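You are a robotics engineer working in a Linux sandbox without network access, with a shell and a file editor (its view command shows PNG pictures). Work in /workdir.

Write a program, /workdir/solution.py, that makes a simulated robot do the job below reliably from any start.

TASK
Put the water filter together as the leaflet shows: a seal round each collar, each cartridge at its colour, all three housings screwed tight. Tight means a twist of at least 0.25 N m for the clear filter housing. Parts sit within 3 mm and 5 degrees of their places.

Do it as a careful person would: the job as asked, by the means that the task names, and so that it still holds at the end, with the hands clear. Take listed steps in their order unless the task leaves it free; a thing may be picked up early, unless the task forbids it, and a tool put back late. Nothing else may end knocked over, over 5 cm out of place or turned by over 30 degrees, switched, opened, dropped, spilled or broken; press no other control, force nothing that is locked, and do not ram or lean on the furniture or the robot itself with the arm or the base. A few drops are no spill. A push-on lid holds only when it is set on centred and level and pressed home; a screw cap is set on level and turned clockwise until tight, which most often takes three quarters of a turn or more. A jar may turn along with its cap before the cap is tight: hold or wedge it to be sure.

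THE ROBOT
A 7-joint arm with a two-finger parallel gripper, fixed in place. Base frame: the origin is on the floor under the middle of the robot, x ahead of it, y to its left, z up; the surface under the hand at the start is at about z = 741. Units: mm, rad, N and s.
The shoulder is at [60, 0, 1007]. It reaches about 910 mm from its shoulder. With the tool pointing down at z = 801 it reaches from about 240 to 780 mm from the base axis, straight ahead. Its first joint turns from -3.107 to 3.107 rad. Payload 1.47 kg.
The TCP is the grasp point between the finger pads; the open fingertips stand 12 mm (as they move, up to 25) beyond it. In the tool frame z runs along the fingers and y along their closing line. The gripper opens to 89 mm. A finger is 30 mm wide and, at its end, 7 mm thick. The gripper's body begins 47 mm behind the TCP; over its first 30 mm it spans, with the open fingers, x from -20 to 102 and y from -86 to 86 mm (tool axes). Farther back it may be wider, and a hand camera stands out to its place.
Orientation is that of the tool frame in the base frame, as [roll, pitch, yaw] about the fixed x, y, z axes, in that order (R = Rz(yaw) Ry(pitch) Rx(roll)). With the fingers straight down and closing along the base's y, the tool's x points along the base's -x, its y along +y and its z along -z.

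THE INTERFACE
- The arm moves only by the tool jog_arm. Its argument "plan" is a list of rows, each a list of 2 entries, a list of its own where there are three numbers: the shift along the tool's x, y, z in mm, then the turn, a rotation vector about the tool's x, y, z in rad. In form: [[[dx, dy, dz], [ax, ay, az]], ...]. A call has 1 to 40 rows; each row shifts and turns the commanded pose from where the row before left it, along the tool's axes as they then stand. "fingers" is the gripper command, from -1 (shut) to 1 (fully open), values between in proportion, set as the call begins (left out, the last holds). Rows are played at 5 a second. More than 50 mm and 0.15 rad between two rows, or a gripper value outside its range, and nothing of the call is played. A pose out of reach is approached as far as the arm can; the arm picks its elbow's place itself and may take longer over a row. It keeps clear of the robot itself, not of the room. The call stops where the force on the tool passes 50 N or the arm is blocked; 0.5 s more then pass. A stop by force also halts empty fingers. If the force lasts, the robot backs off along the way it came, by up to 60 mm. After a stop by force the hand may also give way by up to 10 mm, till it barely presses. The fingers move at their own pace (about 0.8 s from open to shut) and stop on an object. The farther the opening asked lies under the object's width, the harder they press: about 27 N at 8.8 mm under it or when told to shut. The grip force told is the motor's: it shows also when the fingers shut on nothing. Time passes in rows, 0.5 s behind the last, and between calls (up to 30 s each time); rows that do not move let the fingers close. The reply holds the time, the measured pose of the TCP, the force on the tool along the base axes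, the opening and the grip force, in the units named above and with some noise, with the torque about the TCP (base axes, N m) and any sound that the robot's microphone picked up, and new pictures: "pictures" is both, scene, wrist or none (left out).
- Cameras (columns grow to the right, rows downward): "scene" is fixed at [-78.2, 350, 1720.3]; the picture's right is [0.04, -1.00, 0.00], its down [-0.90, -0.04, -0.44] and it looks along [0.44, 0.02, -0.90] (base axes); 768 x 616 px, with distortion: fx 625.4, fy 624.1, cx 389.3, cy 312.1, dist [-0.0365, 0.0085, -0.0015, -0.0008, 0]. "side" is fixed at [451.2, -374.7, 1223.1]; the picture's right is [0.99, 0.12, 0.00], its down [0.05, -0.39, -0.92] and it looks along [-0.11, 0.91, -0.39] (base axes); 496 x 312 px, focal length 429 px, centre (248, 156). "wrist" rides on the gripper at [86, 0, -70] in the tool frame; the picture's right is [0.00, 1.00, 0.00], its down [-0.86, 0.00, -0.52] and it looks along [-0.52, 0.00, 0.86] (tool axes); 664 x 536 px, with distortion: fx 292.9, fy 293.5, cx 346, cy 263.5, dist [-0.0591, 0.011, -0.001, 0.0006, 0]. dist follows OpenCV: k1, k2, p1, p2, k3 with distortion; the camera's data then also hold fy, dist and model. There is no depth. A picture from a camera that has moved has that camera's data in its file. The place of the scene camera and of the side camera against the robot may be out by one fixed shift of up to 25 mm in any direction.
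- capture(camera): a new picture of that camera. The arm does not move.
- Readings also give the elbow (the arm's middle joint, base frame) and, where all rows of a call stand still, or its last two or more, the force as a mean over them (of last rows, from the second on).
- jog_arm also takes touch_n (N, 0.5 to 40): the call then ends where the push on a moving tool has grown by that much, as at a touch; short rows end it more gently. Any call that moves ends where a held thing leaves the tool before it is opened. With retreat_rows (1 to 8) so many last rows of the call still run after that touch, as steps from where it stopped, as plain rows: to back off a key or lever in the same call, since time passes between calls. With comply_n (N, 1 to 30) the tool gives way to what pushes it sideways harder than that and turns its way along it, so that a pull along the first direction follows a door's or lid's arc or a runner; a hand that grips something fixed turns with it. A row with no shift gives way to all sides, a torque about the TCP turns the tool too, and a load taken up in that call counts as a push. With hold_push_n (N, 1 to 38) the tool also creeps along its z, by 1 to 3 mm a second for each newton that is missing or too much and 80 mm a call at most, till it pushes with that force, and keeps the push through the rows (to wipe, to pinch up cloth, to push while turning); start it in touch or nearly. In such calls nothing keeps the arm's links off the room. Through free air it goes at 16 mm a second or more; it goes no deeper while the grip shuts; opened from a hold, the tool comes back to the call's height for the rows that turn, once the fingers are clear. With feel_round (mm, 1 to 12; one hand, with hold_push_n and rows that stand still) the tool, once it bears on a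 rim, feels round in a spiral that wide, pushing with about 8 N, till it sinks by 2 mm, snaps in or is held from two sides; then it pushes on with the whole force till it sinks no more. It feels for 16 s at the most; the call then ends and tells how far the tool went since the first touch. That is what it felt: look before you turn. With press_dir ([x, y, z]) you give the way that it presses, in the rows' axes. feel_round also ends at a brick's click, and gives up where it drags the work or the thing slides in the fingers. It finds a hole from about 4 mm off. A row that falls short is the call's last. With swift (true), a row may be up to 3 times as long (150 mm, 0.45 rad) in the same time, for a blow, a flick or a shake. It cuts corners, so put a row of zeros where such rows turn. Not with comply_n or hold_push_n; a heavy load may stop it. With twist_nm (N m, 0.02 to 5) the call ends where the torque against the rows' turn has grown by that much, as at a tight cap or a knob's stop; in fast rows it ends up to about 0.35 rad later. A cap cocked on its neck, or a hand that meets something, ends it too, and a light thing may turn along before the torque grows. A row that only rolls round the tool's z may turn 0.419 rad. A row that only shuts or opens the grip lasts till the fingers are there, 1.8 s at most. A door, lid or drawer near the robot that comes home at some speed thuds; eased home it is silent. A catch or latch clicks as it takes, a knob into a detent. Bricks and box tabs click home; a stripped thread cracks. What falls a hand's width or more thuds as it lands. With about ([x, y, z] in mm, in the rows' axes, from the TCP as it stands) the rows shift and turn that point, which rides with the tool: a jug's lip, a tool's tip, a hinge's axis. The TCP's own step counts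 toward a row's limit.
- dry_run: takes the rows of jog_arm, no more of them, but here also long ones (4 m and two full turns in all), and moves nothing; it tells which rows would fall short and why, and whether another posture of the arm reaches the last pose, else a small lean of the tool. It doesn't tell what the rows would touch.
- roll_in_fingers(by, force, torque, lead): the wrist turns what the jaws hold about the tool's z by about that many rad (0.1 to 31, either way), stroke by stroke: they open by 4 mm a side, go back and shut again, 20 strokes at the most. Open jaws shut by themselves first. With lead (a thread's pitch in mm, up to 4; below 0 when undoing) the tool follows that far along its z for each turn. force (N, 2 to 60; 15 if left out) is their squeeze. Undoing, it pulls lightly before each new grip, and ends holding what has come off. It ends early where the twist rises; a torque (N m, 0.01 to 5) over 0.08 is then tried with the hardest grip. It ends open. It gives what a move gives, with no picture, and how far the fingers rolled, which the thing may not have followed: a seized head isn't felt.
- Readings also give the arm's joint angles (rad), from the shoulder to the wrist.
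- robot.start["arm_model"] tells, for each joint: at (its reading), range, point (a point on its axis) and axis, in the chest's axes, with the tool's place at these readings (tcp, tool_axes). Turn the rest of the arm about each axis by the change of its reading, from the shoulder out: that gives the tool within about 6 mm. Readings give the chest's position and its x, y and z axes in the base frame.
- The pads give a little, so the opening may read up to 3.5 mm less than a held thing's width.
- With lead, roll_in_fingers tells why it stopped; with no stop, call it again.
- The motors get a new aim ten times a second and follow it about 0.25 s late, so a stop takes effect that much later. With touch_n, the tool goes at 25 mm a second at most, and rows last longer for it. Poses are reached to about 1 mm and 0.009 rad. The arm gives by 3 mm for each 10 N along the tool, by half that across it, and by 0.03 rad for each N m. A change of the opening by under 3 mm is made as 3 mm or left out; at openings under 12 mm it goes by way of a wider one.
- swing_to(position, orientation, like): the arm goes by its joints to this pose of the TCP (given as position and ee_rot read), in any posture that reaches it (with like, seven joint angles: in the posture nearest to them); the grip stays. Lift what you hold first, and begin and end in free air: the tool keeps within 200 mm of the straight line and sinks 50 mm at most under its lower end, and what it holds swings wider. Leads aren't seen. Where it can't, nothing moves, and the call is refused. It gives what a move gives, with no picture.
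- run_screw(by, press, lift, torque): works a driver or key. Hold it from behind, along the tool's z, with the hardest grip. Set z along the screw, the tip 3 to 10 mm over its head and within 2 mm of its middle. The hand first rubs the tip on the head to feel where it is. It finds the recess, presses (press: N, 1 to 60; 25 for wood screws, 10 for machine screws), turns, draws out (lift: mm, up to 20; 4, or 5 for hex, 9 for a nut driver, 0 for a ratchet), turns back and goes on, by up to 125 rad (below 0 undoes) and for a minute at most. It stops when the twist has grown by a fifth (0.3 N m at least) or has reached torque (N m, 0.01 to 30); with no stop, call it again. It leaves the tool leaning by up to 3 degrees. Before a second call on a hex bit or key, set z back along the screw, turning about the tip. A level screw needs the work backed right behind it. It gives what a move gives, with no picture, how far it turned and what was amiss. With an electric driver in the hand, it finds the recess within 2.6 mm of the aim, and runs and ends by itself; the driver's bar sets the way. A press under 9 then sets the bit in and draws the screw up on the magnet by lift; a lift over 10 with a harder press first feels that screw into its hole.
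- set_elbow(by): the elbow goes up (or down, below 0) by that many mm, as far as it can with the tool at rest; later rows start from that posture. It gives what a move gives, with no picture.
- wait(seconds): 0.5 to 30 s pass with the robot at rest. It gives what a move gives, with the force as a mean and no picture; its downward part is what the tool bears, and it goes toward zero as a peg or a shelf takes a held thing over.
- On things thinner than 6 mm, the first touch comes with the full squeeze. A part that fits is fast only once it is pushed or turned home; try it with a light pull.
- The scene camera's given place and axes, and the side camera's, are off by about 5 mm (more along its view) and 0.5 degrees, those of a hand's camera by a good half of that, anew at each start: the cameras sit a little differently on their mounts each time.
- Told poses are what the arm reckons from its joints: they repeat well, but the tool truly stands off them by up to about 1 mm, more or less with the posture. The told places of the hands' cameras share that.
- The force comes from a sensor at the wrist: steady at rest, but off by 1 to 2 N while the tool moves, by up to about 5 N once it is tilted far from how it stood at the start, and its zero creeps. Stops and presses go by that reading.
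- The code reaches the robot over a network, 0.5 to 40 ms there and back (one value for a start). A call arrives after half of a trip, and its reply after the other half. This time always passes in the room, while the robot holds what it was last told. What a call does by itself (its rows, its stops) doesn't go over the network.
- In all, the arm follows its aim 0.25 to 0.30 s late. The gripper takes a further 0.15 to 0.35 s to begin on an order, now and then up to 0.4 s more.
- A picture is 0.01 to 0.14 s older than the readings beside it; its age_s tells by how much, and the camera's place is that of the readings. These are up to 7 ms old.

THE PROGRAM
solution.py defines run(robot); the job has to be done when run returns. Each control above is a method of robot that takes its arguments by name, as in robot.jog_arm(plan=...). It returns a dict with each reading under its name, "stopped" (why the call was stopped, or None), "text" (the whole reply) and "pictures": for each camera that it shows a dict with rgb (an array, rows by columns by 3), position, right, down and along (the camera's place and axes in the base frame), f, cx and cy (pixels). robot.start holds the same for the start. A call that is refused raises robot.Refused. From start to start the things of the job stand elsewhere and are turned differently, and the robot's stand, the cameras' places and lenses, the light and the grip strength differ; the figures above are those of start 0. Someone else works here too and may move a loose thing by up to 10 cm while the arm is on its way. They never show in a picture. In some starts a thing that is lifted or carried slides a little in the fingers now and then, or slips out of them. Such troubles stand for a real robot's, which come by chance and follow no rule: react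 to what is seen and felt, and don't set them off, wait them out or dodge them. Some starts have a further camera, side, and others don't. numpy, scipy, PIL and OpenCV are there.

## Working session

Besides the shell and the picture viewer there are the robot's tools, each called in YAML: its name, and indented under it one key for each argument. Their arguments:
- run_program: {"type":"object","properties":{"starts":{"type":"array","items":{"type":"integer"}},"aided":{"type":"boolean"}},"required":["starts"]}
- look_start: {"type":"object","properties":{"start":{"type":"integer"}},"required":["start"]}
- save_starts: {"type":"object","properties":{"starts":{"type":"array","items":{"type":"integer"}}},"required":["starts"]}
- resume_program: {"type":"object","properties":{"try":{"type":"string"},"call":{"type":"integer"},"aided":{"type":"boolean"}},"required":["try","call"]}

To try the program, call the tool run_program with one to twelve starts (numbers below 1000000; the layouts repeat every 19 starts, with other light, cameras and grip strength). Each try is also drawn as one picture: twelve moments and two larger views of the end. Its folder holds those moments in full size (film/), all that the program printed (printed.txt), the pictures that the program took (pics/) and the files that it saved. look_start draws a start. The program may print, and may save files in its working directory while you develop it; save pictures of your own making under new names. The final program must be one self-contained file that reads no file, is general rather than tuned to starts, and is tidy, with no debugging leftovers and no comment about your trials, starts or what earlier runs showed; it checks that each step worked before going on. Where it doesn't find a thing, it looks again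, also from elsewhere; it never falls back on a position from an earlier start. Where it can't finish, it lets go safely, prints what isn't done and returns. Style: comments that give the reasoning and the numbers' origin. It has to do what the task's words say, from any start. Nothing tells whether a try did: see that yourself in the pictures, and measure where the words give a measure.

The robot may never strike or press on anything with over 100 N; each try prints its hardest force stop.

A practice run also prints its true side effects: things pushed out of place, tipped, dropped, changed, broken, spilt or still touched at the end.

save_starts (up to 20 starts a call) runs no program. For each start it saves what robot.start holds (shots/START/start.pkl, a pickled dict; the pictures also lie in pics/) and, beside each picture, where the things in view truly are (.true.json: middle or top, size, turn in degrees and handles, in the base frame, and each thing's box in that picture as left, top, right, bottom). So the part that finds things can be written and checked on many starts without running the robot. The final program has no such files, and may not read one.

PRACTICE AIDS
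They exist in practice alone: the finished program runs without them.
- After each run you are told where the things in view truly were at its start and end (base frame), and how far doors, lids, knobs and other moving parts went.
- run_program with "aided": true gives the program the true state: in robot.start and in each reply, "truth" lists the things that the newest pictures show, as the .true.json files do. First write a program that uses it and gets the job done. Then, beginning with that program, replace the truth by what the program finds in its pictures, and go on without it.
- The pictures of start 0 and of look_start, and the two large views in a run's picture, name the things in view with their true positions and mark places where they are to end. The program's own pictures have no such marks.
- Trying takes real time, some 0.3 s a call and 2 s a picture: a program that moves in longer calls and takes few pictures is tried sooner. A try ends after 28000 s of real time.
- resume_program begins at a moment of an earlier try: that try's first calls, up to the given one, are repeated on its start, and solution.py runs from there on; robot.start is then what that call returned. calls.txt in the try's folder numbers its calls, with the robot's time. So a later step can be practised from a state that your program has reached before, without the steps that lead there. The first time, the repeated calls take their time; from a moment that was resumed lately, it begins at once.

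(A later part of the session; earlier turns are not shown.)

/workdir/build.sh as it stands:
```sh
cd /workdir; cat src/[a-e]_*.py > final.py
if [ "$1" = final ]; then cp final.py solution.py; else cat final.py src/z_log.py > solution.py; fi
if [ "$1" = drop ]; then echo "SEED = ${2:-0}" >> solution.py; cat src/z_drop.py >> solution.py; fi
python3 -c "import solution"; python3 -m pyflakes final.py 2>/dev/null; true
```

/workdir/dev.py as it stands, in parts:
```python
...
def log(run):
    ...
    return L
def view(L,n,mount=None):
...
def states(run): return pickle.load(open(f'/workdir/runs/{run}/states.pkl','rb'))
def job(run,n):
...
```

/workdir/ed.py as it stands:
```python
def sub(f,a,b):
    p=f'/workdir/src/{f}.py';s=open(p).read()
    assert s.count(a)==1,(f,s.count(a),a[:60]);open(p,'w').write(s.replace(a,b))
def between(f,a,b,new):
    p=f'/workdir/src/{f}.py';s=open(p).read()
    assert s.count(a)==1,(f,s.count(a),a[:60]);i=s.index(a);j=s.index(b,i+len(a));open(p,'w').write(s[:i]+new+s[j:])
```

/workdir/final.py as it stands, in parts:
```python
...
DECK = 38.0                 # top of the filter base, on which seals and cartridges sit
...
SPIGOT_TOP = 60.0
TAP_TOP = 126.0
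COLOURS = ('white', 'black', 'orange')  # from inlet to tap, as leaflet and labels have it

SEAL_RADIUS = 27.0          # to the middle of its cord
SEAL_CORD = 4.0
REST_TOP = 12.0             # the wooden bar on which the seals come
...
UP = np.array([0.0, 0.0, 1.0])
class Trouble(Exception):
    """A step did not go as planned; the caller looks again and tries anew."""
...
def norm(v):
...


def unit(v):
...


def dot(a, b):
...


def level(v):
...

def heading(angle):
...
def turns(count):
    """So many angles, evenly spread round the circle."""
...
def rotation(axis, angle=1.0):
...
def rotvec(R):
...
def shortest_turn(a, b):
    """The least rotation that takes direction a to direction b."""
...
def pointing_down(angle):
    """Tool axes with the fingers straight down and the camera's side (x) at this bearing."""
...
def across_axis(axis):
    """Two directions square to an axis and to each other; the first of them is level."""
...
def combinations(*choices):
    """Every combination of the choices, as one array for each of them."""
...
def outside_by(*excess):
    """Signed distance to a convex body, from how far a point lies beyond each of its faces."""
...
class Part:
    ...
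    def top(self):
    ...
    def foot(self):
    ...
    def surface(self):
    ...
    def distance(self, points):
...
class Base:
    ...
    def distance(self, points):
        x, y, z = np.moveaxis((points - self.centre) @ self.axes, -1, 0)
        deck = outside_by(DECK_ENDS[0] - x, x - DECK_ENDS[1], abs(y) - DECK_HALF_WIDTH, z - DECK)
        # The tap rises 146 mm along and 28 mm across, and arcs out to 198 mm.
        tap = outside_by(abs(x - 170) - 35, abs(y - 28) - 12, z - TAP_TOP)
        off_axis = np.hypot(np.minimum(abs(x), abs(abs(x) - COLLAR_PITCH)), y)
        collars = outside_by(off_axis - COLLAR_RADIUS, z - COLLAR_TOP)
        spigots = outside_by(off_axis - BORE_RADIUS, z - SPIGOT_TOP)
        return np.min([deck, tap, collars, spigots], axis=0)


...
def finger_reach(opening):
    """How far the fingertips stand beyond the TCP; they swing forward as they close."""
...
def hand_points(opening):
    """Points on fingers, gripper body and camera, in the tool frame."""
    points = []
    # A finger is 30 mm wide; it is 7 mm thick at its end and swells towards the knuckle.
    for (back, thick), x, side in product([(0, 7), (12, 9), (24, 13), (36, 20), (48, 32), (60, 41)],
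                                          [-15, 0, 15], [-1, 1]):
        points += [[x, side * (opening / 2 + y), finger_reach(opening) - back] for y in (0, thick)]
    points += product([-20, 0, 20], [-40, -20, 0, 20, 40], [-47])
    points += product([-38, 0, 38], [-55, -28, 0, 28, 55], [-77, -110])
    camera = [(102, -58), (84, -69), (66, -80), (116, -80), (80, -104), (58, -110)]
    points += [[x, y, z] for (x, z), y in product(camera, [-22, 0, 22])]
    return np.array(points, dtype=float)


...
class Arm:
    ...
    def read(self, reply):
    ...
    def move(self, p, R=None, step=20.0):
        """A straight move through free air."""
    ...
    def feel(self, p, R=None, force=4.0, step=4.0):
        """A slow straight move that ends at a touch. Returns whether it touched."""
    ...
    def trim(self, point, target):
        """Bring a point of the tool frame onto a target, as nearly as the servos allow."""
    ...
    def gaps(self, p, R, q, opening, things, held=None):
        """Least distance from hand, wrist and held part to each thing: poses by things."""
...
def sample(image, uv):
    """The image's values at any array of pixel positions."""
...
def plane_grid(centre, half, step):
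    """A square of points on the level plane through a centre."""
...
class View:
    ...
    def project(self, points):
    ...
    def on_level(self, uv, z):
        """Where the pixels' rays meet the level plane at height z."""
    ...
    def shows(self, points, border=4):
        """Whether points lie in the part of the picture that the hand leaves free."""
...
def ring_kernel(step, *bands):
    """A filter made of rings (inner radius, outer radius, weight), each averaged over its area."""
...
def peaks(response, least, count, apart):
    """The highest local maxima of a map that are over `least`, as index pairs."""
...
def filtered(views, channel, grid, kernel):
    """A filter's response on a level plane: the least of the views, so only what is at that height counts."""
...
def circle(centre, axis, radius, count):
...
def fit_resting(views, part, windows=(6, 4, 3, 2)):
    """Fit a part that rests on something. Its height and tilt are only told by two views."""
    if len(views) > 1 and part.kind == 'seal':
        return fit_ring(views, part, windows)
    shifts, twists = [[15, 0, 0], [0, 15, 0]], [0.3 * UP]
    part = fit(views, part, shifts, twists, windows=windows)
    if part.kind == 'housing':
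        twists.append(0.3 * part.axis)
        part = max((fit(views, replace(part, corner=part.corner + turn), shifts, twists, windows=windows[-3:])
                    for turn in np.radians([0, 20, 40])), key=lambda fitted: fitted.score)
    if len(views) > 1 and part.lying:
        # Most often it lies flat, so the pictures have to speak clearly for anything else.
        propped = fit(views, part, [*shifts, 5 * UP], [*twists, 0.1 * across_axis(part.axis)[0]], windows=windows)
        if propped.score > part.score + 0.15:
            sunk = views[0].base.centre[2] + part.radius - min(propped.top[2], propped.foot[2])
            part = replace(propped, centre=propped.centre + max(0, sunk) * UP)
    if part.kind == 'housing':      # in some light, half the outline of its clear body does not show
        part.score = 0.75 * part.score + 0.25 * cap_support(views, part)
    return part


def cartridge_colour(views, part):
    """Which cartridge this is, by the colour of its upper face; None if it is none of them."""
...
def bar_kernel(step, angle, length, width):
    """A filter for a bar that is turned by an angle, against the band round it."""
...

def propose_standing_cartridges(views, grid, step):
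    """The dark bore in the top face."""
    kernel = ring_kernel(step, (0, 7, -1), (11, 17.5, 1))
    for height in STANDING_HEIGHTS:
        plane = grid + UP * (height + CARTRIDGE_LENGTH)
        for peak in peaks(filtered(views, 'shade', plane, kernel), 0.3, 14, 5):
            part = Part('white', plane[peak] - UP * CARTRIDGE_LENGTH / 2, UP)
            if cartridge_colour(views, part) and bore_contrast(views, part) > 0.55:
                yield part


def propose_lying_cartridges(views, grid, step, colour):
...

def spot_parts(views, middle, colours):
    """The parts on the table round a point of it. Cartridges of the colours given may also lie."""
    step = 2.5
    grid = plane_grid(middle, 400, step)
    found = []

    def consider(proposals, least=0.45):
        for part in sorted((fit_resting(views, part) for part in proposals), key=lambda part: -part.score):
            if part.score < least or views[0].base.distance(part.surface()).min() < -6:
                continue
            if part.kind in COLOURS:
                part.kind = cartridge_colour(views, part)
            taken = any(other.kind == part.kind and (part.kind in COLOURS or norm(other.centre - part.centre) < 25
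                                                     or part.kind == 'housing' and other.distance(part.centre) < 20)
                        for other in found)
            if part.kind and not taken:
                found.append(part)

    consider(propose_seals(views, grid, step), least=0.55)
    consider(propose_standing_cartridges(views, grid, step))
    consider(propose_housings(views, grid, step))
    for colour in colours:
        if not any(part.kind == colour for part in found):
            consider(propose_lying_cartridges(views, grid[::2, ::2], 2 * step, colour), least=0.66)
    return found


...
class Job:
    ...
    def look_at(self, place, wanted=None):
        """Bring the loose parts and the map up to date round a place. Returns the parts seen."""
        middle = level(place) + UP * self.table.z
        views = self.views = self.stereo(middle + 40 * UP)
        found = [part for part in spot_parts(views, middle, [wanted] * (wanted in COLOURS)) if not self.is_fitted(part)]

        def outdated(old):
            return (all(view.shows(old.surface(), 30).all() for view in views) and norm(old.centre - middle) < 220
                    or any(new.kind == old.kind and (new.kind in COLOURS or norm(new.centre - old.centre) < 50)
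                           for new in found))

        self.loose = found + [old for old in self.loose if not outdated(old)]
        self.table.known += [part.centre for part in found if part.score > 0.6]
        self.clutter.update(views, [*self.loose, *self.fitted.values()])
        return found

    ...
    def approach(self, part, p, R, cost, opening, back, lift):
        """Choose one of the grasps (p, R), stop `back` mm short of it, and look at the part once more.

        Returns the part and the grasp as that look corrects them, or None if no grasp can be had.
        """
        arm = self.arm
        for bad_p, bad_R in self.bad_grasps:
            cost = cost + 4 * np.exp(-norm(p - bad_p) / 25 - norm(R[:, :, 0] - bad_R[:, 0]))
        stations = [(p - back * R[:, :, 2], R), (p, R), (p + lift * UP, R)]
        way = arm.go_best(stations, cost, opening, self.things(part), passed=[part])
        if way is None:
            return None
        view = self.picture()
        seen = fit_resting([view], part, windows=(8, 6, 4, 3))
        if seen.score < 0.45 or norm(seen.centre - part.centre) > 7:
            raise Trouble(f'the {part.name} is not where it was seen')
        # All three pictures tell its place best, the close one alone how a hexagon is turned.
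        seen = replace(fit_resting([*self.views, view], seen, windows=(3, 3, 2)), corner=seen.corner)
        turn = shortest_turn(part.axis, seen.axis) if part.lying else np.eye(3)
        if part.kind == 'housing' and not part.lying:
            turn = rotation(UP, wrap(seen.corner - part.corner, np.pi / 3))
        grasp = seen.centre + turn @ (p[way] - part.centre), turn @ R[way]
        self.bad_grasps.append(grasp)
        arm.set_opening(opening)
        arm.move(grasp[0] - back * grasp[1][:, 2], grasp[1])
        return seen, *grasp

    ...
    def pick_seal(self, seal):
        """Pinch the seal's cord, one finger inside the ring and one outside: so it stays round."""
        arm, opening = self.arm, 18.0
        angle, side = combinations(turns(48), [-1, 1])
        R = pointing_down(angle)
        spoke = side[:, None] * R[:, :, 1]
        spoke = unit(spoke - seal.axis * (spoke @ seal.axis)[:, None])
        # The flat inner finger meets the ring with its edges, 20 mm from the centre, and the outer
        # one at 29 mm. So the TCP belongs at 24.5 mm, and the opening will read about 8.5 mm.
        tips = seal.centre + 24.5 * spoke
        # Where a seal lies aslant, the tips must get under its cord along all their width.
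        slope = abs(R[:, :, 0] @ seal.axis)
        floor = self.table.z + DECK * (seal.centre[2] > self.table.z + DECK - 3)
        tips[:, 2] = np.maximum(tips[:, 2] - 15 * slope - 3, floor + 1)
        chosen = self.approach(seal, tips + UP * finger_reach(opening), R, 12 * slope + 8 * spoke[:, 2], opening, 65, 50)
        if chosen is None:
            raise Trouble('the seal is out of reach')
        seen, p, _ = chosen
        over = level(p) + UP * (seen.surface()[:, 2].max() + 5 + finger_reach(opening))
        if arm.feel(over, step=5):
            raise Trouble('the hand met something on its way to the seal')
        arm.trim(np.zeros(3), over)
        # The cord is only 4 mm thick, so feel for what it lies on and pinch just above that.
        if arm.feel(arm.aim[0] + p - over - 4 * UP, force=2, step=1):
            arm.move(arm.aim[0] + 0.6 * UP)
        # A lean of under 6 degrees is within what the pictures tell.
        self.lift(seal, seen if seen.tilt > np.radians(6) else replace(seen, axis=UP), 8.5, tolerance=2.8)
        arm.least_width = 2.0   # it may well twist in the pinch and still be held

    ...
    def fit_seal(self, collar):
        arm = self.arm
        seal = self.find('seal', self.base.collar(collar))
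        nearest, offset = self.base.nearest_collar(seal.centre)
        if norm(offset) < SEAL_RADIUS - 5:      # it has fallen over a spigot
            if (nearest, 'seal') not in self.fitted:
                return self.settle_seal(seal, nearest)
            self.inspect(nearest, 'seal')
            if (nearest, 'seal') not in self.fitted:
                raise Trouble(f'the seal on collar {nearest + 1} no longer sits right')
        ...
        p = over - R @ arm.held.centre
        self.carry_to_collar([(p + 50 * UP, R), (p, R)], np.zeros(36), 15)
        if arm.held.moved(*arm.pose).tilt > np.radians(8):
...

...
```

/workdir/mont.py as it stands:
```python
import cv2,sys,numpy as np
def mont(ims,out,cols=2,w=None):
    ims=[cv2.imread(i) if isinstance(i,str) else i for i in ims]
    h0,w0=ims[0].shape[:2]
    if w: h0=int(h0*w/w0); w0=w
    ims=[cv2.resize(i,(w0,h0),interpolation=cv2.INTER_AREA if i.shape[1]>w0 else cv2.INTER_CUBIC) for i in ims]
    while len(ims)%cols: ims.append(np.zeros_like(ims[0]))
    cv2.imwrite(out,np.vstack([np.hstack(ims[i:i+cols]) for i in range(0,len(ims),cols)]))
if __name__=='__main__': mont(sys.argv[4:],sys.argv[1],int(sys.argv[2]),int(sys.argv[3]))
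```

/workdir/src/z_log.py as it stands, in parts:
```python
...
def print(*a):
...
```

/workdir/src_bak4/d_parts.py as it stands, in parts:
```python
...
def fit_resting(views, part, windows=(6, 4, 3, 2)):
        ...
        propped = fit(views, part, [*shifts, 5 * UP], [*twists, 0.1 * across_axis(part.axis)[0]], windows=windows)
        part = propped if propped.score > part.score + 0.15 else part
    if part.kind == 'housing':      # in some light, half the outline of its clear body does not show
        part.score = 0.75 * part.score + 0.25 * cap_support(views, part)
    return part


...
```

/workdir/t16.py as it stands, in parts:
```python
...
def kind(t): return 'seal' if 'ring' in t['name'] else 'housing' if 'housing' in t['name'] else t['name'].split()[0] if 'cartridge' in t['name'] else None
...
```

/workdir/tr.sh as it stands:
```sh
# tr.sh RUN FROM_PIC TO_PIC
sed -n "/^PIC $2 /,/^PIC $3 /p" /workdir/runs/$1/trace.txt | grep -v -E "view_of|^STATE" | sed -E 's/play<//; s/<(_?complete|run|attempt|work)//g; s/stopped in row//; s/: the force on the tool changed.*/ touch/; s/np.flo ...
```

View /workdir/v/a.png

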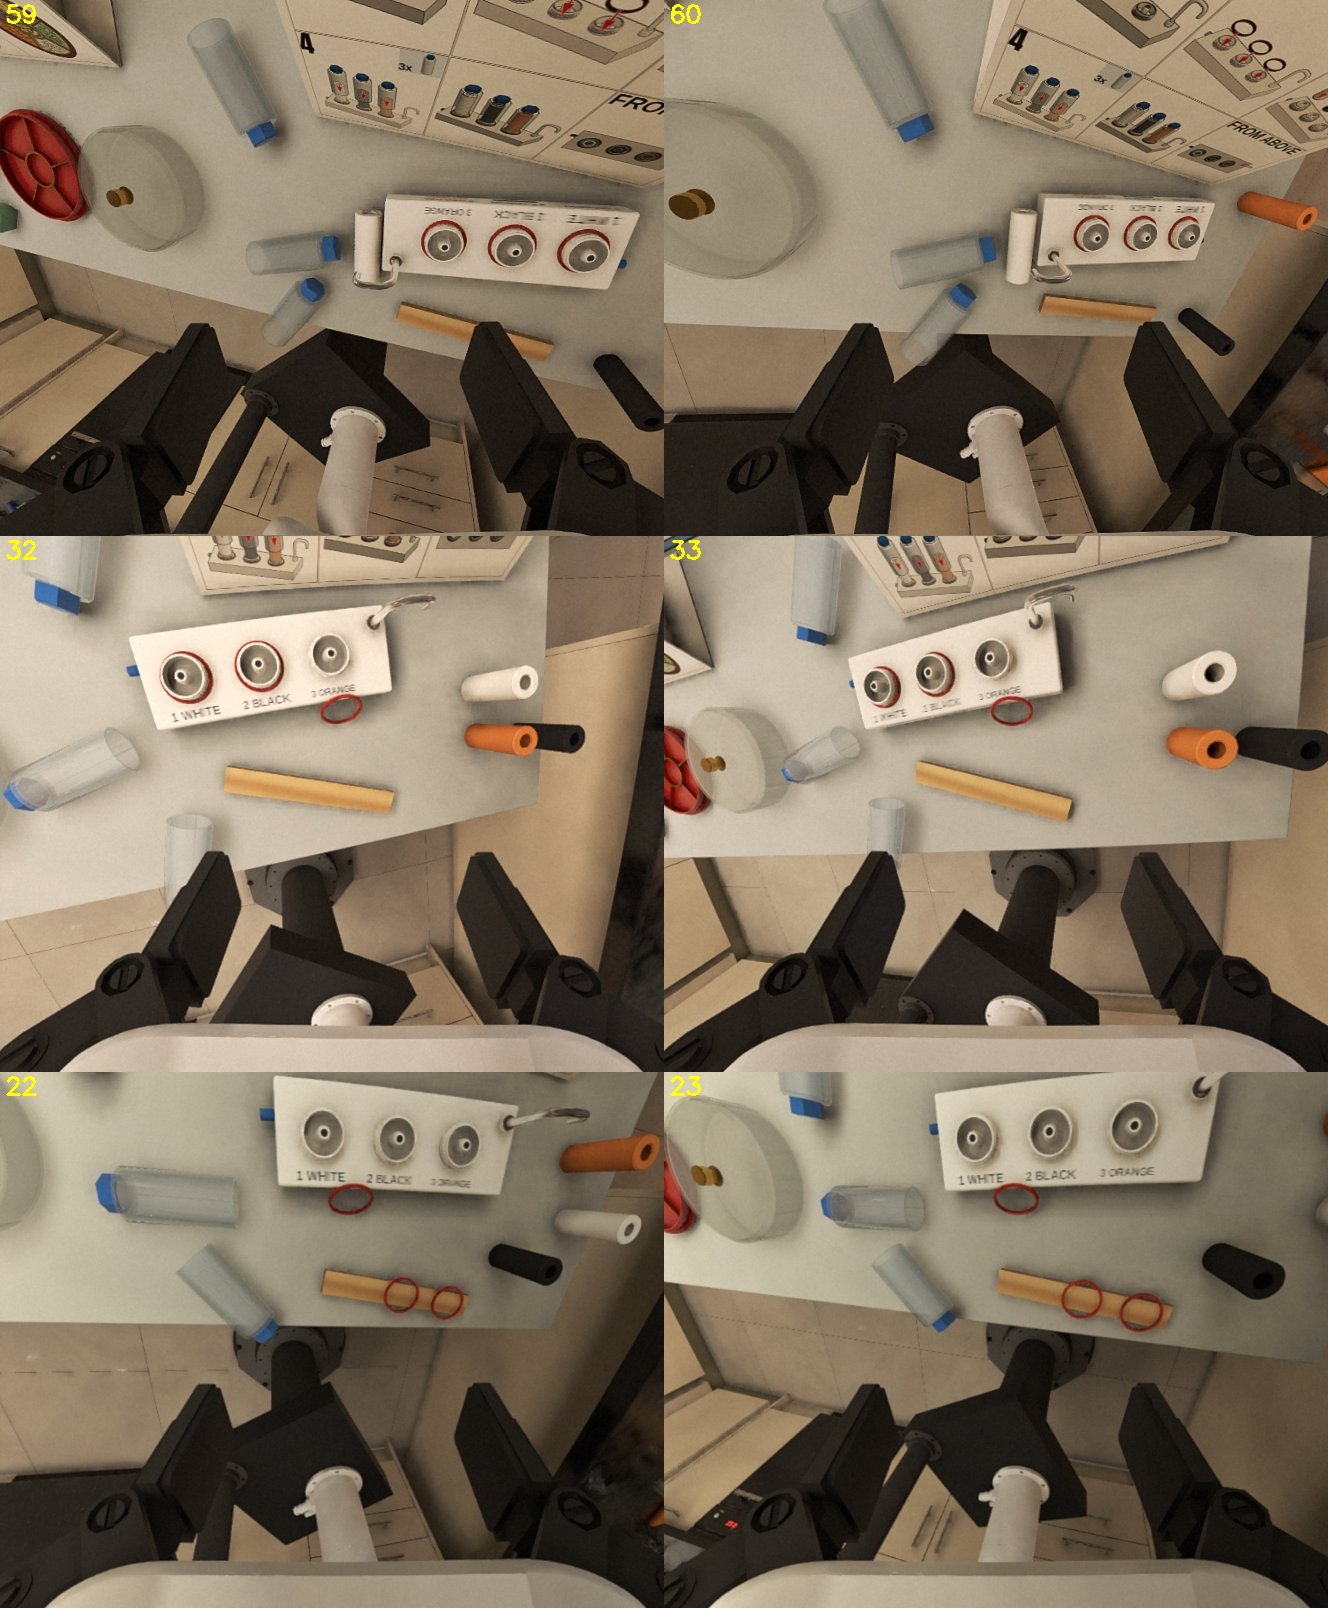

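```bash
cd /workdir && bash tr.sh 038_start39 45 46 230; cat t16.py; python3 - <<'E'
from dev import *
L=log('038_start39')
ks=[k for k in range(59,78) if 'look_at' in L[k]['by']][::2]
for k in ks:
    V=[view(L,k),view(L,k+1)];tz=V[0].base.centre[2];c=np.array([366,322,tz+19.4])
    if not all(v.shows(c) for v in V): continue
    grid=plane_grid(np.array([366,322,tz]),400,5)
    P=list(propose_lying_cartridges(V,grid,5,'white'))
    g=Part('white',c,heading(np.radians(48.)));f=fit_resting(V,g)
    r=np.array([filtered(V,'shade',grid+19.4*UP,bar_kernel(5,a,110,38.8)) for a in turns(36)[:18]]).max(0)
    print(k,'true fit',f.centre,round(f.score,2),cartridge_colour(V,f),'resp',r[77:84,77:84].max().round(2),[r[p].round(2) for p in peaks(r,.06,12,8)])
    print('   ',[(p.centre,round(fit_resting(V,p).score,2)) for p in P if norm(p.centre-c)<60])
E
```

```text
PIC 45 ['approach', 'grasp', 'pick_lying', 'fetch']
289.2 set_opening<approach<grasp<pick_lying<fetch n2 {'fingers': 0.23} p[662.9 79.6 845. ] e[0.3 -1.1 -0.1] F[-0.4, 0.0, 0.0] T0.06 w54.8 q[0.4 0.6 -0.1 1.5 -0.4 1.1 -0.9] 
290.0 _play2<move<approach<grasp n1 {} p[663.2 76.3 845.2] e[0.7 -1.6 -0.1] F[-0.4, 0.1, -0.1] T0.05 w54.8 q[0.4 0.6 -0.1 1.5 -0.4 1.1 -0.9] 
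292.6 _play2<feel<grasp<pick_lying n15 {'touch_n': 4.0} p[665.8 57.4 809. ] e[-1.2 12.3 31.1] F[-1.0, -0.4, 1.9] T0.03 w55.2 q[0.4 0.7 -0.1 1.6 -0.4 1. -0.9] 10 touch
!! ('the hand met something on its way to the white cartridge',)
>> Collar 1, white cartridge: the hand met something on its way to the white cartridge.
294.2 set_opening<release<recover n2 {'fingers': 0.60} p[665.6 58.7 808. ] e[-0.2 1.3 -1. ] F[-0.5, -0.4, 0.2] T0.05 w71.2 q[0.4 0.7 -0.1 1.6 -0.4 1. -0.9] 
297.5 _play2<back_off<recover n13 {'touch_n': 10} p[662.2 84.9 861.6] e[0. 1.4 -1.3] F[-0.4, 0.1, 0.0] T0.05 w71.2 q[0.4 0.6 -0.1 1.5 -0.4 1.1 -0.9] 
# regression of spot_parts on logged look_at pairs: misses and false finds
from t3 import *
from multiprocessing import Pool
def kind(t): return 'seal' if 'ring' in t['name'] else 'housing' if 'housing' in t['name'] else t['name'].split()[0] if 'cartridge' in t['name'] else None
def one(run):
    L=log(run);out=[];n=0;T=[];cnt=0
    while n<len(L)-1:
        if 'look_at' in L[n]['by'] and 'look_at' in L[n+1]['by']:
            vs=[view(L,n),view(L,n+1)];B=vs[0].base
            m=level(sum(v.on_level(v.middle+[0,-v.focal[1]*np.tan(np.radians(16.2))],B.centre[2]+40) for v in vs)/2)+UP*B.centre[2]
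            tr=[t for t in vs[1].truth if kind(t)]
            t0=time.time();F=spot_parts(vs,m,[kind(t) for t in tr if kind(t) in COLOURS and t['tilt']>8]);T.append(time.time()-t0)
            for p in F:
                t=min([t for t in tr if kind(t)==p.kind],key=lambda t:norm(t['centre']-p.centre),default=None);d=norm(t['centre']-p.centre) if t else 999
                if d>6 and norm(B.nearest_collar(p.centre)[1])>5: out.append(f'{n} false {p.kind} {p.centre.round()} tilt {np.degrees(p.tilt):.0f} d{d:.0f} s{p.score:.2f} r{norm(level(p.centre-m)):.0f}')
            for t in tr:
                c=np.array(t['centre'])
                if norm(level(c-m))<150 and norm(B.nearest_collar(c)[1])>3:
                    cnt+=1
                    if not any(p.kind==kind(t) and norm(c-p.centre)<6 for p in F): out.append(f'{n} MISS {kind(t)} {c} tilt {t["tilt"]}')
            n+=2
            if n>110: break
        else: n+=1
    return f'{run} {cnt} parts, {np.mean(T):.1f}s: '+'; '.join(out)
if __name__=='__main__':
    cv2.setNumThreads(1)
    for r in Pool(os.cpu_count()).imap(one,sys.argv[1:]): print(r)
59 true fit [367.23 322.93 765.2 ] 0.8 white resp 0.55 [np.float32(0.55), np.float32(0.37), np.float32(0.35), np.float32(0.35), np.float32(0.33), np.float32(0.31), np.float32(0.3), np.float32(0.28), np.float32(0.17), np.float32(0.17), np.float32(0.16), np.float32(0.16)]
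    [(array([361. , 322. , 765.2]), np.float64(0.76)), (array([376. , 347. , 813.2]), np.float64(0.11))]
61 true fit [367.04 322.93 765.2 ] 0.79 white resp 0.55 [np.float32(0.55), np.float32(0.36), np.float32(0.35), np.float32(0.34), np.float32(0.22), np.float32(0.2), np.float32(0.18), np.float32(0.17), np.float32(0.15), np.float32(0.15), np.float32(0.15), np.float32(0.15)]
    [(array([361. , 322. , 765.2]), np.float64(0.82)), (array([421. , 307. , 765.2]), np.float64(0.25)), (array([366. , 342. , 813.2]), np.float64(0.21))]
63 true fit [366.65 322.19 765.2 ] 0.95 white resp 0.52 [np.float32(0.52), np.float32(0.51), np.float32(0.38), np.float32(0.37), np.float32(0.35), np.float32(0.31), np.float32(0.25), np.float32(0.21), np.float32(0.19), np.float32(0.19), np.float32(0.17), np.float32(0.14)]
    [(array([361. , 322. , 765.2]), np.float64(0.95)), (array([356. , 327. , 813.2]), np.float64(0.23))]
69 true fit [364.36 324.1  765.2 ] 0.68 white resp 0.34 [np.float32(0.56), np.float32(0.48), np.float32(0.41), np.float32(0.4), np.float32(0.4), np.float32(0.37), np.float32(0.37), np.float32(0.34), np.float32(0.34), np.float32(0.31), np.float32(0.22), np.float32(0.2)]
    [(array([421. , 312. , 765.2]), np.float64(0.26))]
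71 true fit [364.92 322.96 765.2 ] 0.64 white resp 0.33 [np.float32(0.4), np.float32(0.39), np.float32(0.37), np.float32(0.37), np.float32(0.36), np.float32(0.36), np.float32(0.33), np.float32(0.32), np.float32(0.29), np.float32(0.24), np.float32(0.2), np.float32(0.19)]
    [(array([356. , 327. , 765.2]), np.float64(0.56)), (array([411. , 312. , 765.2]), np.float64(0.55))]
73 true fit [368.   321.37 765.2 ] 0.77 white resp 0.64 [np.float32(0.64), np.float32(0.46), np.float32(0.39), np.float32(0.29), np.float32(0.27), np.float32(0.2), np.float32(0.14), np.float32(0.13), np.float32(0.12), np.float32(0.12), np.float32(0.11), np.float32(0.11)]
    [(array([371. , 322. , 765.2]), np.float64(0.76)), (array([331. , 327. , 813.2]), np.float64(0.21))]
```

```bash
cd /workdir && python3 - <<'E'
from dev import *
run='038_start39'
n=[n for n,s in enumerate(states(run)) if 'met some' in str(s[0])][0]
j=job(run,n);a=j.arm
for p in j.loose: print(p.kind,p.centre,p.axis,round(p.score,2))
o=Part('orange',np.array([738,88,801.]),UP)
print(a.R,a.gaps(a.p[None],a.R[None],a.q[None],a.opening,[o]))
c=circle(o.top,UP,19.4,36)[0];l=(c-a.p)@a.R;print(l[np.argsort(abs(l[:,1]))[:6]])
E
python3 dev.py 2 664 038_start39 43 45
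```

```text
orange [738.03  88.32 800.8 ] [0. 0. 1.] 0.88
black [542.8  -71.75 800.8 ] [0. 0. 1.] 0.85
housing [379.41 593.48 776.08] [-0.26 -0.97  0.01] 0.67
white [671.09  59.52 765.2 ] [0.15 0.99 0.  ] 0.87
housing [189.31 315.66 774.8 ] [ 0.99  0.16 -0.  ] 0.91
housing [271.03 389.15 775.02] [ 0.87 -0.48 -0.02] 0.78
[[ 0.2   0.98  0.06]
 [ 0.89 -0.15 -0.43]
 [-0.42  0.14 -0.9 ]] [[-7.4]]
[[ 21.12  53.33 -53.78]
 [ 18.08  53.55 -52.33]
 [ 24.2   53.68 -55.14]
 [ 15.14  54.36 -50.85]
 [ 27.2   54.61 -56.39]
 [ 12.42  55.71 -49.37]]
```

View /workdir/v/a.png

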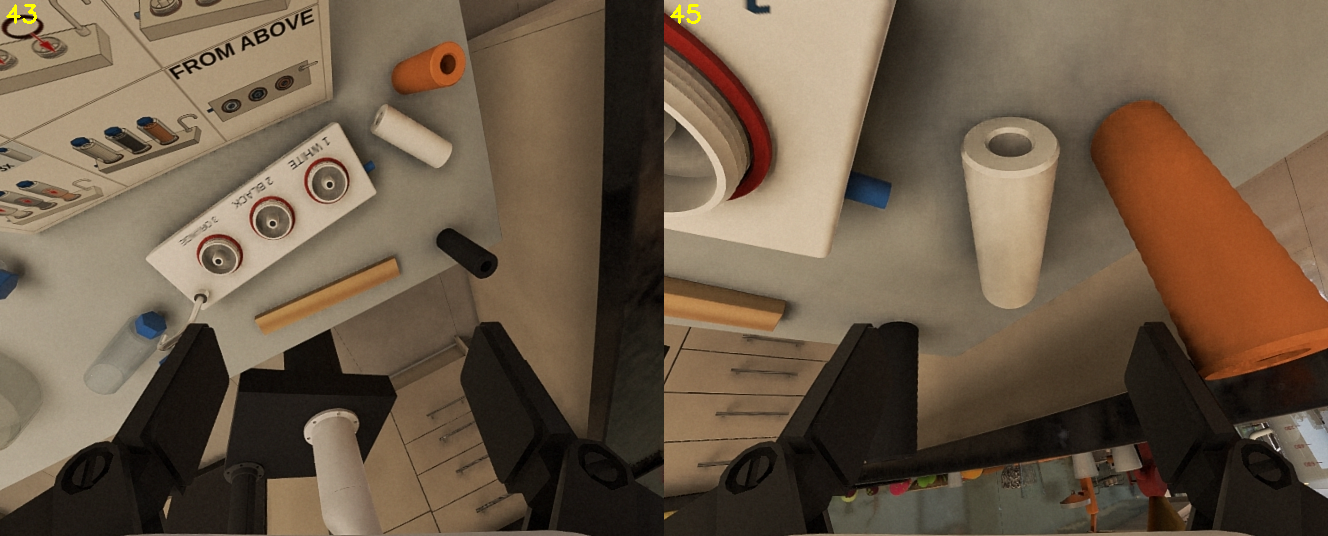

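```bash
cd /workdir && python3 - <<'E'
from ed import *
sub('a_head','''        tap = outside_by(abs(x - 170) - 35, abs(y - 28) - 12, z - TAP_TOP)
''','''        post = outside_by(abs(x - 146) - 11, abs(y - 28) - 12, z - TAP_TOP)
        spout = outside_by(abs(x - 170) - 35, abs(y - 28) - 12, z - TAP_TOP, SPOUT_MOUTH - z)
''')
sub('a_head','[deck, tap, collars, spigots]','[deck, post, spout, collars, spigots]')
sub('a_head','TAP_TOP = 126.0\n','TAP_TOP, SPOUT_MOUTH = 126.0, 70.0\n')
sub('b_arm','(48, 32), (60, 41)],','(48, 32), (60, 41), (72, 41)],')
sub('e_job','''        stations = [(p - back * R[:, :, 2], R), (p, R), (p + lift * UP, R)]
''','''        stations = [(p - short * R[:, :, 2], R) for short in np.linspace(back, 0, 4)] + [(p + lift * UP, R)]
''')
sub('d_parts','''def propose_standing_cartridges(''','''def propose_leaning_seals(views, grid, step):
    """A red patch, and the lean at which a ring there is reddest. A fallen seal may stand against something."""
    kernel = ring_kernel(step, (0, 30, 1), (33, 42, -1))
    angle, lean, x, y = combinations(turns(24), np.radians([35, 47, 60, 75]), *[range(-9, 10, 3)] * 2)
    axes = rotation(heading(angle), lean) @ UP
    a, b = across_axis(axes)
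    rings = SEAL_RADIUS * (np.cos(turns(24))[:, None, None] * a + np.sin(turns(24))[:, None, None] * b)
    for floor in (grid, grid + DECK * UP):
        for peak in peaks(filtered(views, 'redness', floor + 23 * UP, kernel), 0.03, 6, 8):
            centres = floor[peak] + np.column_stack([x, y, SEAL_RADIUS * np.sin(lean) + SEAL_CORD / 2])
            redness = np.min([np.minimum(sample(view.redness, view.project(centres + rings)), 0.3).mean(axis=0)
                              for view in views], axis=0)
            yield Part('seal', centres[redness.argmax()], axes[redness.argmax()])


def propose_standing_cartridges(''')
sub('d_parts','''def spot_parts(views, middle, colours):
    """The parts on the table round a point of it. Cartridges of the colours given may also lie."""''','''def spot_parts(views, middle, wanted):
    """The parts on the table round a point of it. One of the wanted kind may also have fallen."""''')
sub('d_parts','''    for colour in colours:
        if not any(part.kind == colour for part in found):
            consider(propose_lying_cartridges(views, grid[::2, ::2], 2 * step, colour), least=0.66)
''','''    if wanted == 'seal':
        consider(propose_leaning_seals(views, grid, step), least=0.66)
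    if wanted in COLOURS and not any(part.kind == wanted for part in found):
        consider(propose_lying_cartridges(views, grid[::2, ::2], 2 * step, wanted), least=0.66)
''')
sub('e_job','spot_parts(views, middle, [wanted] * (wanted in COLOURS))','spot_parts(views, middle, wanted)')
t=open('t16.py').read()
t=t.replace("[kind(t) for t in tr if kind(t) in COLOURS and t['tilt']>8]","'seal' if 'fit_seal' in L[n]['by'] else ([kind(t) for t in tr if kind(t) in COLOURS and 8<t['tilt']<172]+[None])[0]")
open('t16.py','w').write(t)
E
python3 - <<'E'
import os; os.chdir('/workdir')
from dev import *
L=log('038_start46');print(L[32]['by'])
E
nproc; time python3 t16.py 038_start39 038_start46 038_start56 038_start49 038_start51 034_start3 034_start5 2>&1 | cut -c1-1500
```

```text
['view_of', 'stereo', 'look_at', 'find', 'fit_seal', 'attempt']
2
038_start39 54 parts, 2.2s: 11 false seal [458.  31. 756.] tilt 1 d6 s1.00 r307; 61 MISS white [366. 322. 766.] tilt 90; 73 false seal [467. 270. 781.] tilt 1 d8 s0.93 r380; 79 MISS white [366. 322. 766.] tilt 90; 97 MISS white [366. 322. 766.] tilt 90
038_start46 52 parts, 3.0s: 36 false housing [528. 707. 778.] tilt 84 d47 s0.57 r292
038_start56 76 parts, 2.2s: 36 false seal [405. 303. 757.] tilt 3 d8 s0.90 r361; 70 false seal [391. 314. 767.] tilt 80 d27 s0.70 r346; 88 false housing [129. 600. 771.] tilt 86 d6 s0.60 r279
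038_start49 38 parts, 2.4s: 27 false seal [479. 219. 773.] tilt 38 d16 s0.82 r207; 51 false seal [376. 280. 746.] tilt 0 d999 s1.00 r74; 51 false black [607.  -5. 799.] tilt 0 d999 s0.80 r341; 51 false housing [400. 502. 773.] tilt 90 d999 s0.98 r212; 51 false housing [317. 408. 773.] tilt 89 d999 s0.93 r173
038_start51 34 parts, 1.7s: 48 false white [601. 118. 796.] tilt 0 d999 s0.94 r3; 48 false black [685.  92. 796.] tilt 0 d999 s0.93 r85; 48 false orange [682. 356. 796.] tilt 0 d999 s0.88 r251; 48 false housing [323. 503. 770.] tilt 90 d999 s0.86 r477
034_start3 31 parts, 1.7s: 11 false housing [343. 564. 774.] tilt 85 d6 s0.75 r158; 11 false housing [331. 431. 774.] tilt 84 d6 s0.74 r31; 11 MISS housing [331. 431. 768.] tilt 90; 17 false housing [331. 431. 776.] tilt 83 d8 s0.65 r138; 17 MISS housing [331. 431. 768.] tilt 90
034_start5 27 parts, 2.1s: 35 false housing [250. 647. 764.] tilt 90 d57 s0.46 r531; 71 false seal [-153.  827.  752.] tilt 8 d590 s0.73 r392
real	4m15.564s
user	7m15.064s
sys	0m0.490s
```

```bash
cd /workdir && python3 - <<'E'
from ed import *
between('d_parts','''        if propped.score > part.score + 0.15:
''','''    if part.kind == 'housing':      # in some''','''        part = propped if propped.score > part.score + 0.15 else part
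        flat = views[0].base.centre[2] + part.radius
        if max(part.top[2], part.foot[2]) < flat + REST_TOP - 3:    # there is nothing so low to prop it
            part = replace(part, centre=level(part.centre) + flat * UP, axis=unit(level(part.axis)))
''')
sub('d_parts','consider(propose_leaning_seals(views, grid, step), least=0.66)','consider(propose_leaning_seals(views, grid, step), least=0.75)')
E
python3 - <<'E'
import os; os.chdir('/workdir')
from dev import *
def pair(L,n):
    vs=[view(L,n),view(L,n+1)];B=vs[0].base
    return vs,level(sum(v.on_level(v.middle+[0,-v.focal[1]*np.tan(np.radians(16.2))],B.centre[2]+40) for v in vs)/2)+UP*B.centre[2]
L=log('038_start39');V,m=pair(L,61);print(m)
for p in spot_parts(V,m,'white'): print(p.kind,p.centre,p.axis,p.score)
for p in propose_lying_cartridges(V,plane_grid(m,400,5),5,'white'):
    f=fit_resting(V,p);print('  ',p.centre,p.axis,f.centre,round(f.score,2),V[0].base.distance(f.surface()).min())
for run,n in [('038_start46',32),('038_start56',22),('034_start3',11)]:
    L=log(run);V,m=pair(L,n)
    for p in spot_parts(V,m,'seal'): print(run,p.kind,p.centre,np.degrees(p.tilt).round(),round(p.score,2))
E
```

```text
[379.62 454.73 745.8 ]
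seal [526.24 215.25 783.08] [ 0.   -0.03  1.  ] 1.0
seal [461.93 272.82 783.41] [ 0.02 -0.04  1.  ] 1.0
seal [590.46 157.77 782.79] [ 0.01 -0.01  1.  ] 1.0
housing [190.98 312.   774.8 ] [0.98 0.2  0.  ] 0.9437500000000001
housing [273.89 387.64 774.8 ] [ 0.87 -0.49 -0.  ] 0.8033301158301158
housing [381.02 594.47 774.8 ] [-0.27 -0.96  0.  ] 0.7272727272727273
   [359.62 319.73 765.2 ] [0.64 0.77 0.  ] [361.66 316.96 765.2 ] 0.65 5.0642431685350004
   [469.62 309.73 765.2 ] [-0.77  0.64  0.  ] [466.49 317.03 765.2 ] 0.47 -30.003033894474015
   [549.62 239.73 765.2 ] [-0.77  0.64  0.  ] [550.15 239.75 765.2 ] 0.35 -30.003033894474015
   [499.62 234.73 765.2 ] [0.64 0.77 0.  ] [498.55 236.11 765.2 ] 0.37 -37.05049641612595
   [419.62 304.73 765.2 ] [0.64 0.77 0.  ] [422.11 304.8  765.2 ] 0.25 -34.341337251019866
   [564.62 174.73 765.2 ] [0.64 0.77 0.  ] [564.25 178.4  765.2 ] 0.4 -37.05049641612595
   [534.62 269.73 813.2 ] [-0.77  0.64  0.  ] [533.68 270.09 813.2 ] 0.43 6.4464668011852595
   [589.62 219.73 813.2 ] [-0.77  0.64  0.  ] [592.01 219.31 813.2 ] 0.4 8.159764313396757
   [474.62 319.73 813.2 ] [-0.77  0.64  0.  ] [472.89 319.18 813.2 ] 0.26 5.478400841025735
   [499.62 214.73 813.2 ] [-0.77  0.64  0.  ] [502.41 213.4  806.66] 0.45 -7.219292642815997
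   [664.62 299.73 813.2 ] [-0.64  0.77  0.  ] [663.64 301.92 813.2 ] 0.35 83.62274724352962
   [364.62 339.73 813.2 ] [0.64 0.77 0.  ] [362.52 341.72 813.2 ] 0.2 0.9442458202682413
   [549.62 164.73 813.2 ] [-0.64  0.77  0.  ] [552.85 165.33 813.2 ] 0.28 -4.0504964161259664
038_start46 seal [490.95 502.37 779.79] 4.0 1.0
038_start46 seal [547.52 438.95 779.59] 4.0 1.0
038_start46 white [704.71 163.35 797.03] 0.0 0.99
038_start46 orange [651.65 113.78 797.03] 0.0 0.87
038_start46 black [697.81  45.85 797.03] 0.0 0.76
038_start46 housing [551.66 667.6  771.03] 90.0 0.85
038_start46 housing [320.95 569.98 771.03] 90.0 0.64
038_start46 seal [561.2  324.84 764.33] 53.0 1.0
038_start56 seal [340.49 350.39 748.39] 1.0 1.0
038_start56 seal [408.94 298.99 748.64] 1.0 1.0
038_start56 black [519.65 331.31 791.48] 0.0 0.76
038_start56 housing [121.99 469.14 765.48] 90.0 0.71
038_start56 housing [129.57 601.34 765.48] 90.0 0.6
038_start56 seal [317.88 511.69 757.05] 52.0 1.0
034_start3 seal [398.07 310.21 748.7 ] 2.0 1.0
034_start3 seal [528.07 196.83 748.55] 1.0 1.0
034_start3 seal [462.94 253.81 749.07] 1.0 1.0
034_start3 housing [330.61 431.24 767.67] 90.0 0.74
034_start3 housing [342.53 563.82 767.67] 90.0 0.65
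```

```bash
cd /workdir && python3 - <<'E'
from ed import *
between('e_job','''        angle, side = combinations(turns(48), [-1, 1])
''','''        # A lean of under 6 degrees''','''        # The tool leans with a seal that stands against something, as far as there is room for that.
        shares = [0] if seal.tilt < np.radians(28) else [1, 0.75, 0.5, 0.25]
        angle, side, share = combinations(turns(48), [-1, 1], shares)
        R = rotation(rotvec(shortest_turn(UP, seal.axis)), share) @ pointing_down(angle)
        x, y, z = np.moveaxis(R, 2, 0)
        spoke = side[:, None] * unit(y - seal.axis * (y @ seal.axis)[:, None])
        # The flat inner finger meets the ring with its edges, 20 mm from the centre, and the outer
        # one at 29 mm. So the TCP belongs at 24.5 mm, and the opening will read about 8.5 mm.
        cord = seal.centre + 24.5 * spoke
        # Where a seal lies aslant, the tips must get under its cord along all their width.
        slope = abs(x @ seal.axis)
        floor = self.table.z + DECK * (seal.centre[2] > self.table.z + DECK - 3)
        room = cord[:, 2] - 16 * (abs(x[:, 2]) + abs(y[:, 2])) - (floor + 1)
        depth = np.minimum(15 * slope + 3, room / -z[:, 2])
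        cost = np.where((share > 0) & (depth < 2), np.inf, 12 * slope - 8 * dot(spoke, z) - 6 * share)
        chosen = self.approach(seal, cord + (depth - finger_reach(opening))[:, None] * z, R, cost, opening, 65, 50)
        if chosen is None:
            raise Trouble('the seal is out of reach')
        seen, p, R = chosen
        z = R[:, 2]
        over = p - (np.max((p - seen.surface()) @ z) + finger_reach(opening) + 5) * z
        if arm.feel(over, step=5):
            raise Trouble('the hand met something on its way to the seal')
        arm.trim(np.zeros(3), over)
        # The cord is only 4 mm thick, so feel for what it lies on and pinch just above that.
        if arm.feel(arm.aim[0] + p - over + 4 * z, force=2, step=1):
            arm.move(arm.aim[0] - 0.6 * z)
''')
sub('e_job','[(p + 50 * UP, R), (p, R)], np.zeros(36), 15)','[(p + 20 * UP, R), (p, R)], np.zeros(36), 15)')
E
python3 - <<'E'
import os; os.chdir('/workdir')
from dev import *
for run in ['038_start46','038_start56','038_start39']:
    print([(n,s[0],s[1]) for n,s in enumerate(states(run))][:11])
E
```

```text
[(0, (0, 'seal'), 70.9), (1, (1, 'seal'), 115.3), (2, (2, 'seal'), 160.3), (3, ('the seal left the fingers',), 190.2), (4, (2, 'seal'), 204.1), (5, ('no loose seal is to be seen',), 270.2), (6, (2, 'seal'), 277.3), (7, ('no loose seal is to be seen',), 343.3), (8, (2, 'seal'), 351.4), (9, ('no loose seal is to be seen',), 422.3), (10, (2, 'seal'), 430.4)]
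[(0, (0, 'seal'), 69.1), (1, ('the seal left the fingers',), 102.7), (2, (0, 'seal'), 116.3), (3, ('no loose seal is to be seen',), 213.4), (4, (0, 'seal'), 221.1), (5, (1, 'seal'), 262.8), (6, (2, 'seal'), 337.9), (7, ('no loose seal is to be seen',), 395.2), (8, (2, 'seal'), 402.7), (9, ('no loose seal is to be seen',), 457.7), (10, (2, 'seal'), 464.4)]
[(0, (0, 'seal'), 57.8), (1, ('the seal left the fingers',), 89.8), (2, (0, 'seal'), 102.2), (3, (1, 'seal'), 147.2), (4, (2, 'seal'), 192.1), (5, (0, 'white'), 240.9), (6, ('the white cartridge left the fingers',), 266.3), (7, (0, 'white'), 278.0), (8, ('the hand met something on its way to the white cartridge',), 292.6), (9, (0, 'white'), 303.8), (10, ('the white cartridge left the fingers',), 408.7)]
```

```bash
cd /workdir && python3 mkres.py 038_start46 4 "work(j,(2,'seal'),3)" && python3 -c "import solution"
```

```text
119 204.1 s jog_arm
120 204.1 s capture
((2, 'seal'), 204.1)
```

resume_program:
  try: "038_start46"
  call: 119
  aided: true

```text
start 46: the program ran to its end; ended at 250 s after 24 calls; force stops 0; side effects: none; picture: runs/039_start46/film.png
truly, at the start (base frame, mm): water filter base middle [563.0, 421.0, 805.0], turned -48.0 degrees; red seal ring middle [412.0, 373.0, 756.0], turned -69.0 degrees; white filter cartridge middle [705.0, 162.0, 797.0], turned 147.0 degrees; red seal ring middle [443.0, 294.0, 756.0], turned -69.0 degrees; black filter cartridge middle [697.0, 44.0, 797.0], turned 75.0 degrees; red seal ring middle [474.0, 215.0, 756.0], turned -69.0 degrees; orange filter cartridge middle [651.0, 113.0, 797.0], turned 135.0 degrees; clear filter housing middle [265.0, 397.0, 771.0], turned 22.0 degrees; clear filter housing middle [320.0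, 569.0, 771.0], turned 145.0 degrees; clear filter housing middle [550.0, 666.0, 771.0], turned -163.0 degrees; seal rest middle [443.0, 294.0, 748.0], turned -69.0 degrees
truly, at the end (base frame, mm): water filter base middle [563.0, 421.0, 805.0], turned -48.0 degrees; red seal ring middle [491.0, 500.0, 782.0], turned -56.0 degrees; white filter cartridge middle [705.0, 162.0, 797.0], turned 147.0 degrees; red seal ring middle [547.0, 437.0, 782.0], turned -58.0 degrees; black filter cartridge middle [697.0, 44.0, 797.0], turned 75.0 degrees; red seal ring middle [604.0, 374.0, 782.0], turned 17.0 degrees; orange filter cartridge middle [651.0, 113.0, 797.0], turned 135.0 degrees; clear filter housing middle [265.0, 397.0, 771.0], turned 22.0 degrees; clear filter housing middle [320.0, 569.0, 771.0], turned 145.0 degrees; clear filter housing middle [550.0, 666.0, 771.0], turned -163.0 degrees; water filter leaflet middle [792.0, 439.0, 874.0], turned -50.0 degrees; seal rest middle [443.0, 294.0, 748.0], turned -69.0 degrees
[6] twists []
```

```bash
cd /workdir && bash tr.sh 039_start46 1 4 200; python3 mkres.py 038_start39 11 "work(j,(0,'white'),3)" && python3 -c "import solution"
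```

```text
215.7 travel<go_best<approach<pick_seal n15 {} p[556.2 322.9 869.4] e[0.2 0.5 0.3] F[-0.1, 0.1, 0.5] T-0.01 w88.8 q[1.2 0.5 -0.7 1.9 0.5 0.7 1. ] 
PIC 2 ['approach', 'pick_seal', 'fit_seal', 'attempt']
217.6 set_opening<approach<pick_seal<fit_seal n2 {'fingers': -0.59} p[555.8 323. 869.5] e[-0.3 0.4 0.2] F[-0.3, 0.2, 0.1] T-0.01 w18.0 q[1.2 0.5 -0.7 1.9 0.5 0.7 1. ] 
218.4 move<approach<pick_seal<fit_seal n1 {} p[555.9 322.9 870.6] e[-0.1 0.5 0. ] F[-0.2, 0.1, 0.1] T-0.01 w18.0 q[1.2 0.5 -0.7 1.9 0.5 0.7 1. ] 
221.1 feel<pick_seal<fit_seal n11 {'touch_n': 4.0} p[564.3 331.3 818.5] e[-0.7 0.7 -0.3] F[-0.2, 0.2, 0.3] T-0.02 w18.0 q[1.1 0.6 -0.6 1.9 0.6 0.6 0.9] 
221.9 move<trim<pick_seal<fit_seal n1 {} p[565.3 330.4 819.7] e[-0.3 0.3 0.7] F[-0.2, 0.0, 0.2] T-0.01 w18.0 q[1.1 0.6 -0.6 1.9 0.6 0.6 0.9] 
225.8 feel<pick_seal<fit_seal n16 {'touch_n': 2} p[567.6 333.3 803.4] e[-0.6 0.8 -0.2] F[-0.1, 0.2, 0.3] T-0.01 w18.0 q[1.1 0.6 -0.6 1.9 0.7 0.6 0.9] 
227.4 set_opening<take<lift<pick_seal<fit_seal n2 {'fingers': -1.0} p[567.7 333.3 803.5] e[-0.5 0.8 -0.1] F[-0.1, 0.2, 0.3] T-0.01 w8.8 q[1.1 0.6 -0.6 1.9 0.7 0.6 0.9] 
228.8 move<lift<pick_seal<fit_seal n4 {} p[567.7 332.5 828.8] e[-0.5 -0. 0.2] F[-0.2, 0.1, 0.0] T-0.01 w8.8 q[1.1 0.6 -0.6 1.9 0.6 0.6 0.9] 
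236.0 travel<go_best<carry_to_collar<fit_seal n28 {} p[575.2 395.5 852.3] e[0.7 -0.5 1.1] F[-0.2, 0.2, 0.4] T-0.02 w8.8 q[1.3 0.8 -0.6 1.5 -0.3 0.9 0.1] 
PIC 3 ['look_past_part', 'carry_to_collar', 'fit_seal', 'attempt']
hand seal seen [-0.5 -1.7 1.2] tilt 6 true (([0.1, -0.9, 1.8]), 5)
237.8 move<trim<fit_seal n2 {} p[574.8 398.2 829.6] e[0.1 0.2 0.3] F[-0.3, 0.3, 0.8] T-0.02 w8.8 q[1.3 0.9 -0.6 1.5 -0.3 0.9 0.1] 
241.2 feel<fit_seal n17 {'touch_n': 2} p[574.3 397.9 811.8] e[-0.4 -0.1 7.5] F[-0.1, 0.2, 1.3] T-0.02 w8.8 q[1.3 0.9 -0.6 1.5 -0.3 0.9 0.1] 15 touch
242.6 set_opening<release<fit_seal n2 {'fingers': -0.66} p[574.3 397.9 811.8] e[0. 0. 0.] F[-0.2, 0.2, 0.7] T-0.02 w14.4 q[1.3 0.9 -0.6 1.5 -0.3 0.9 0.1] 
244.2 move<fit_seal n5 {} p[575.3 397.8 862. ] e[1. -0.1 0.2] F[-0.2, 0.0, 0.6] T0.0 w14.4 q[1.3 0.8 -0.6 1.5 -0.3 0.9 0.1] 
241 420.7 s jog_arm
242 420.7 s capture
((0, 'white'), 420.7)
```

resume_program:
  try: "038_start39"
  call: 241
  aided: true

```text
start 39: the program ran to its end; ended at 476 s after 36 calls; force stops 0; side effects: none; picture: runs/040_start39/film.png
truly, at the start (base frame, mm): water filter base middle [508.0, 231.0, 809.0], turned 138.0 degrees; red seal ring middle [353.0, 170.0, 760.0], turned -53.0 degrees; white filter cartridge middle [655.0, 10.0, 801.0], turned 133.0 degrees; red seal ring middle [405.0, 102.0, 760.0], turned -53.0 degrees; black filter cartridge middle [542.0, -72.0, 801.0], turned -33.0 degrees; red seal ring middle [456.0, 35.0, 760.0], turned -53.0 degrees; orange filter cartridge middle [738.0, 88.0, 801.0], turned 94.0 degrees; clear filter housing middle [193.0, 313.0, 775.0], turned 11.0 degrees; clear filter housing middle [275.0, 387.0, 775.0], turned -30.0 degrees; clear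 filter housing middle [380.0, 593.0, 775.0], turned -106.0 degrees; water filter leaflet middle [633.0, 398.0, 879.0], turned -52.0 degrees; seal rest middle [405.0, 102.0, 752.0], turned -53.0 degrees
truly, at the end (base frame, mm): water filter base middle [508.0, 231.0, 809.0], turned 138.0 degrees; red seal ring middle [525.0, 217.0, 786.0], turned -51.0 degrees; white filter cartridge middle [366.0, 322.0, 766.0], turned 138.0 degrees; red seal ring middle [588.0, 160.0, 786.0], turned -54.0 degrees; black filter cartridge middle [542.0, -72.0, 801.0], turned -33.0 degrees; red seal ring middle [462.0, 274.0, 786.0], turned -11.0 degrees; orange filter cartridge middle [740.0, 89.0, 801.0], turned 95.0 degrees; clear filter housing middle [193.0, 313.0, 775.0], turned 11.0 degrees; clear filter housing middle [275.0, 387.0, 775.0], turned -30.0 degrees; clear filter housing middle [380.0, 593.0, 775.0], turned -106.0 degrees; seal rest middle [405.0, 102.0, 752.0], turned -53.0 degrees; water filter leaflet middle [633.0, 398.0, 879.0], turned -52.0 degrees
[2] Collar 1, white cartridge: the white cartridge is out of reach.
[4] inspect: none 0 white
[6] Collar 1, white cartridge: the white cartridge is out of reach.
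[8] inspect: none 0 white
[10] Collar 1, white cartridge: the white cartridge is out of reach.
[12] inspect: none 0 white
[12] twists []
```

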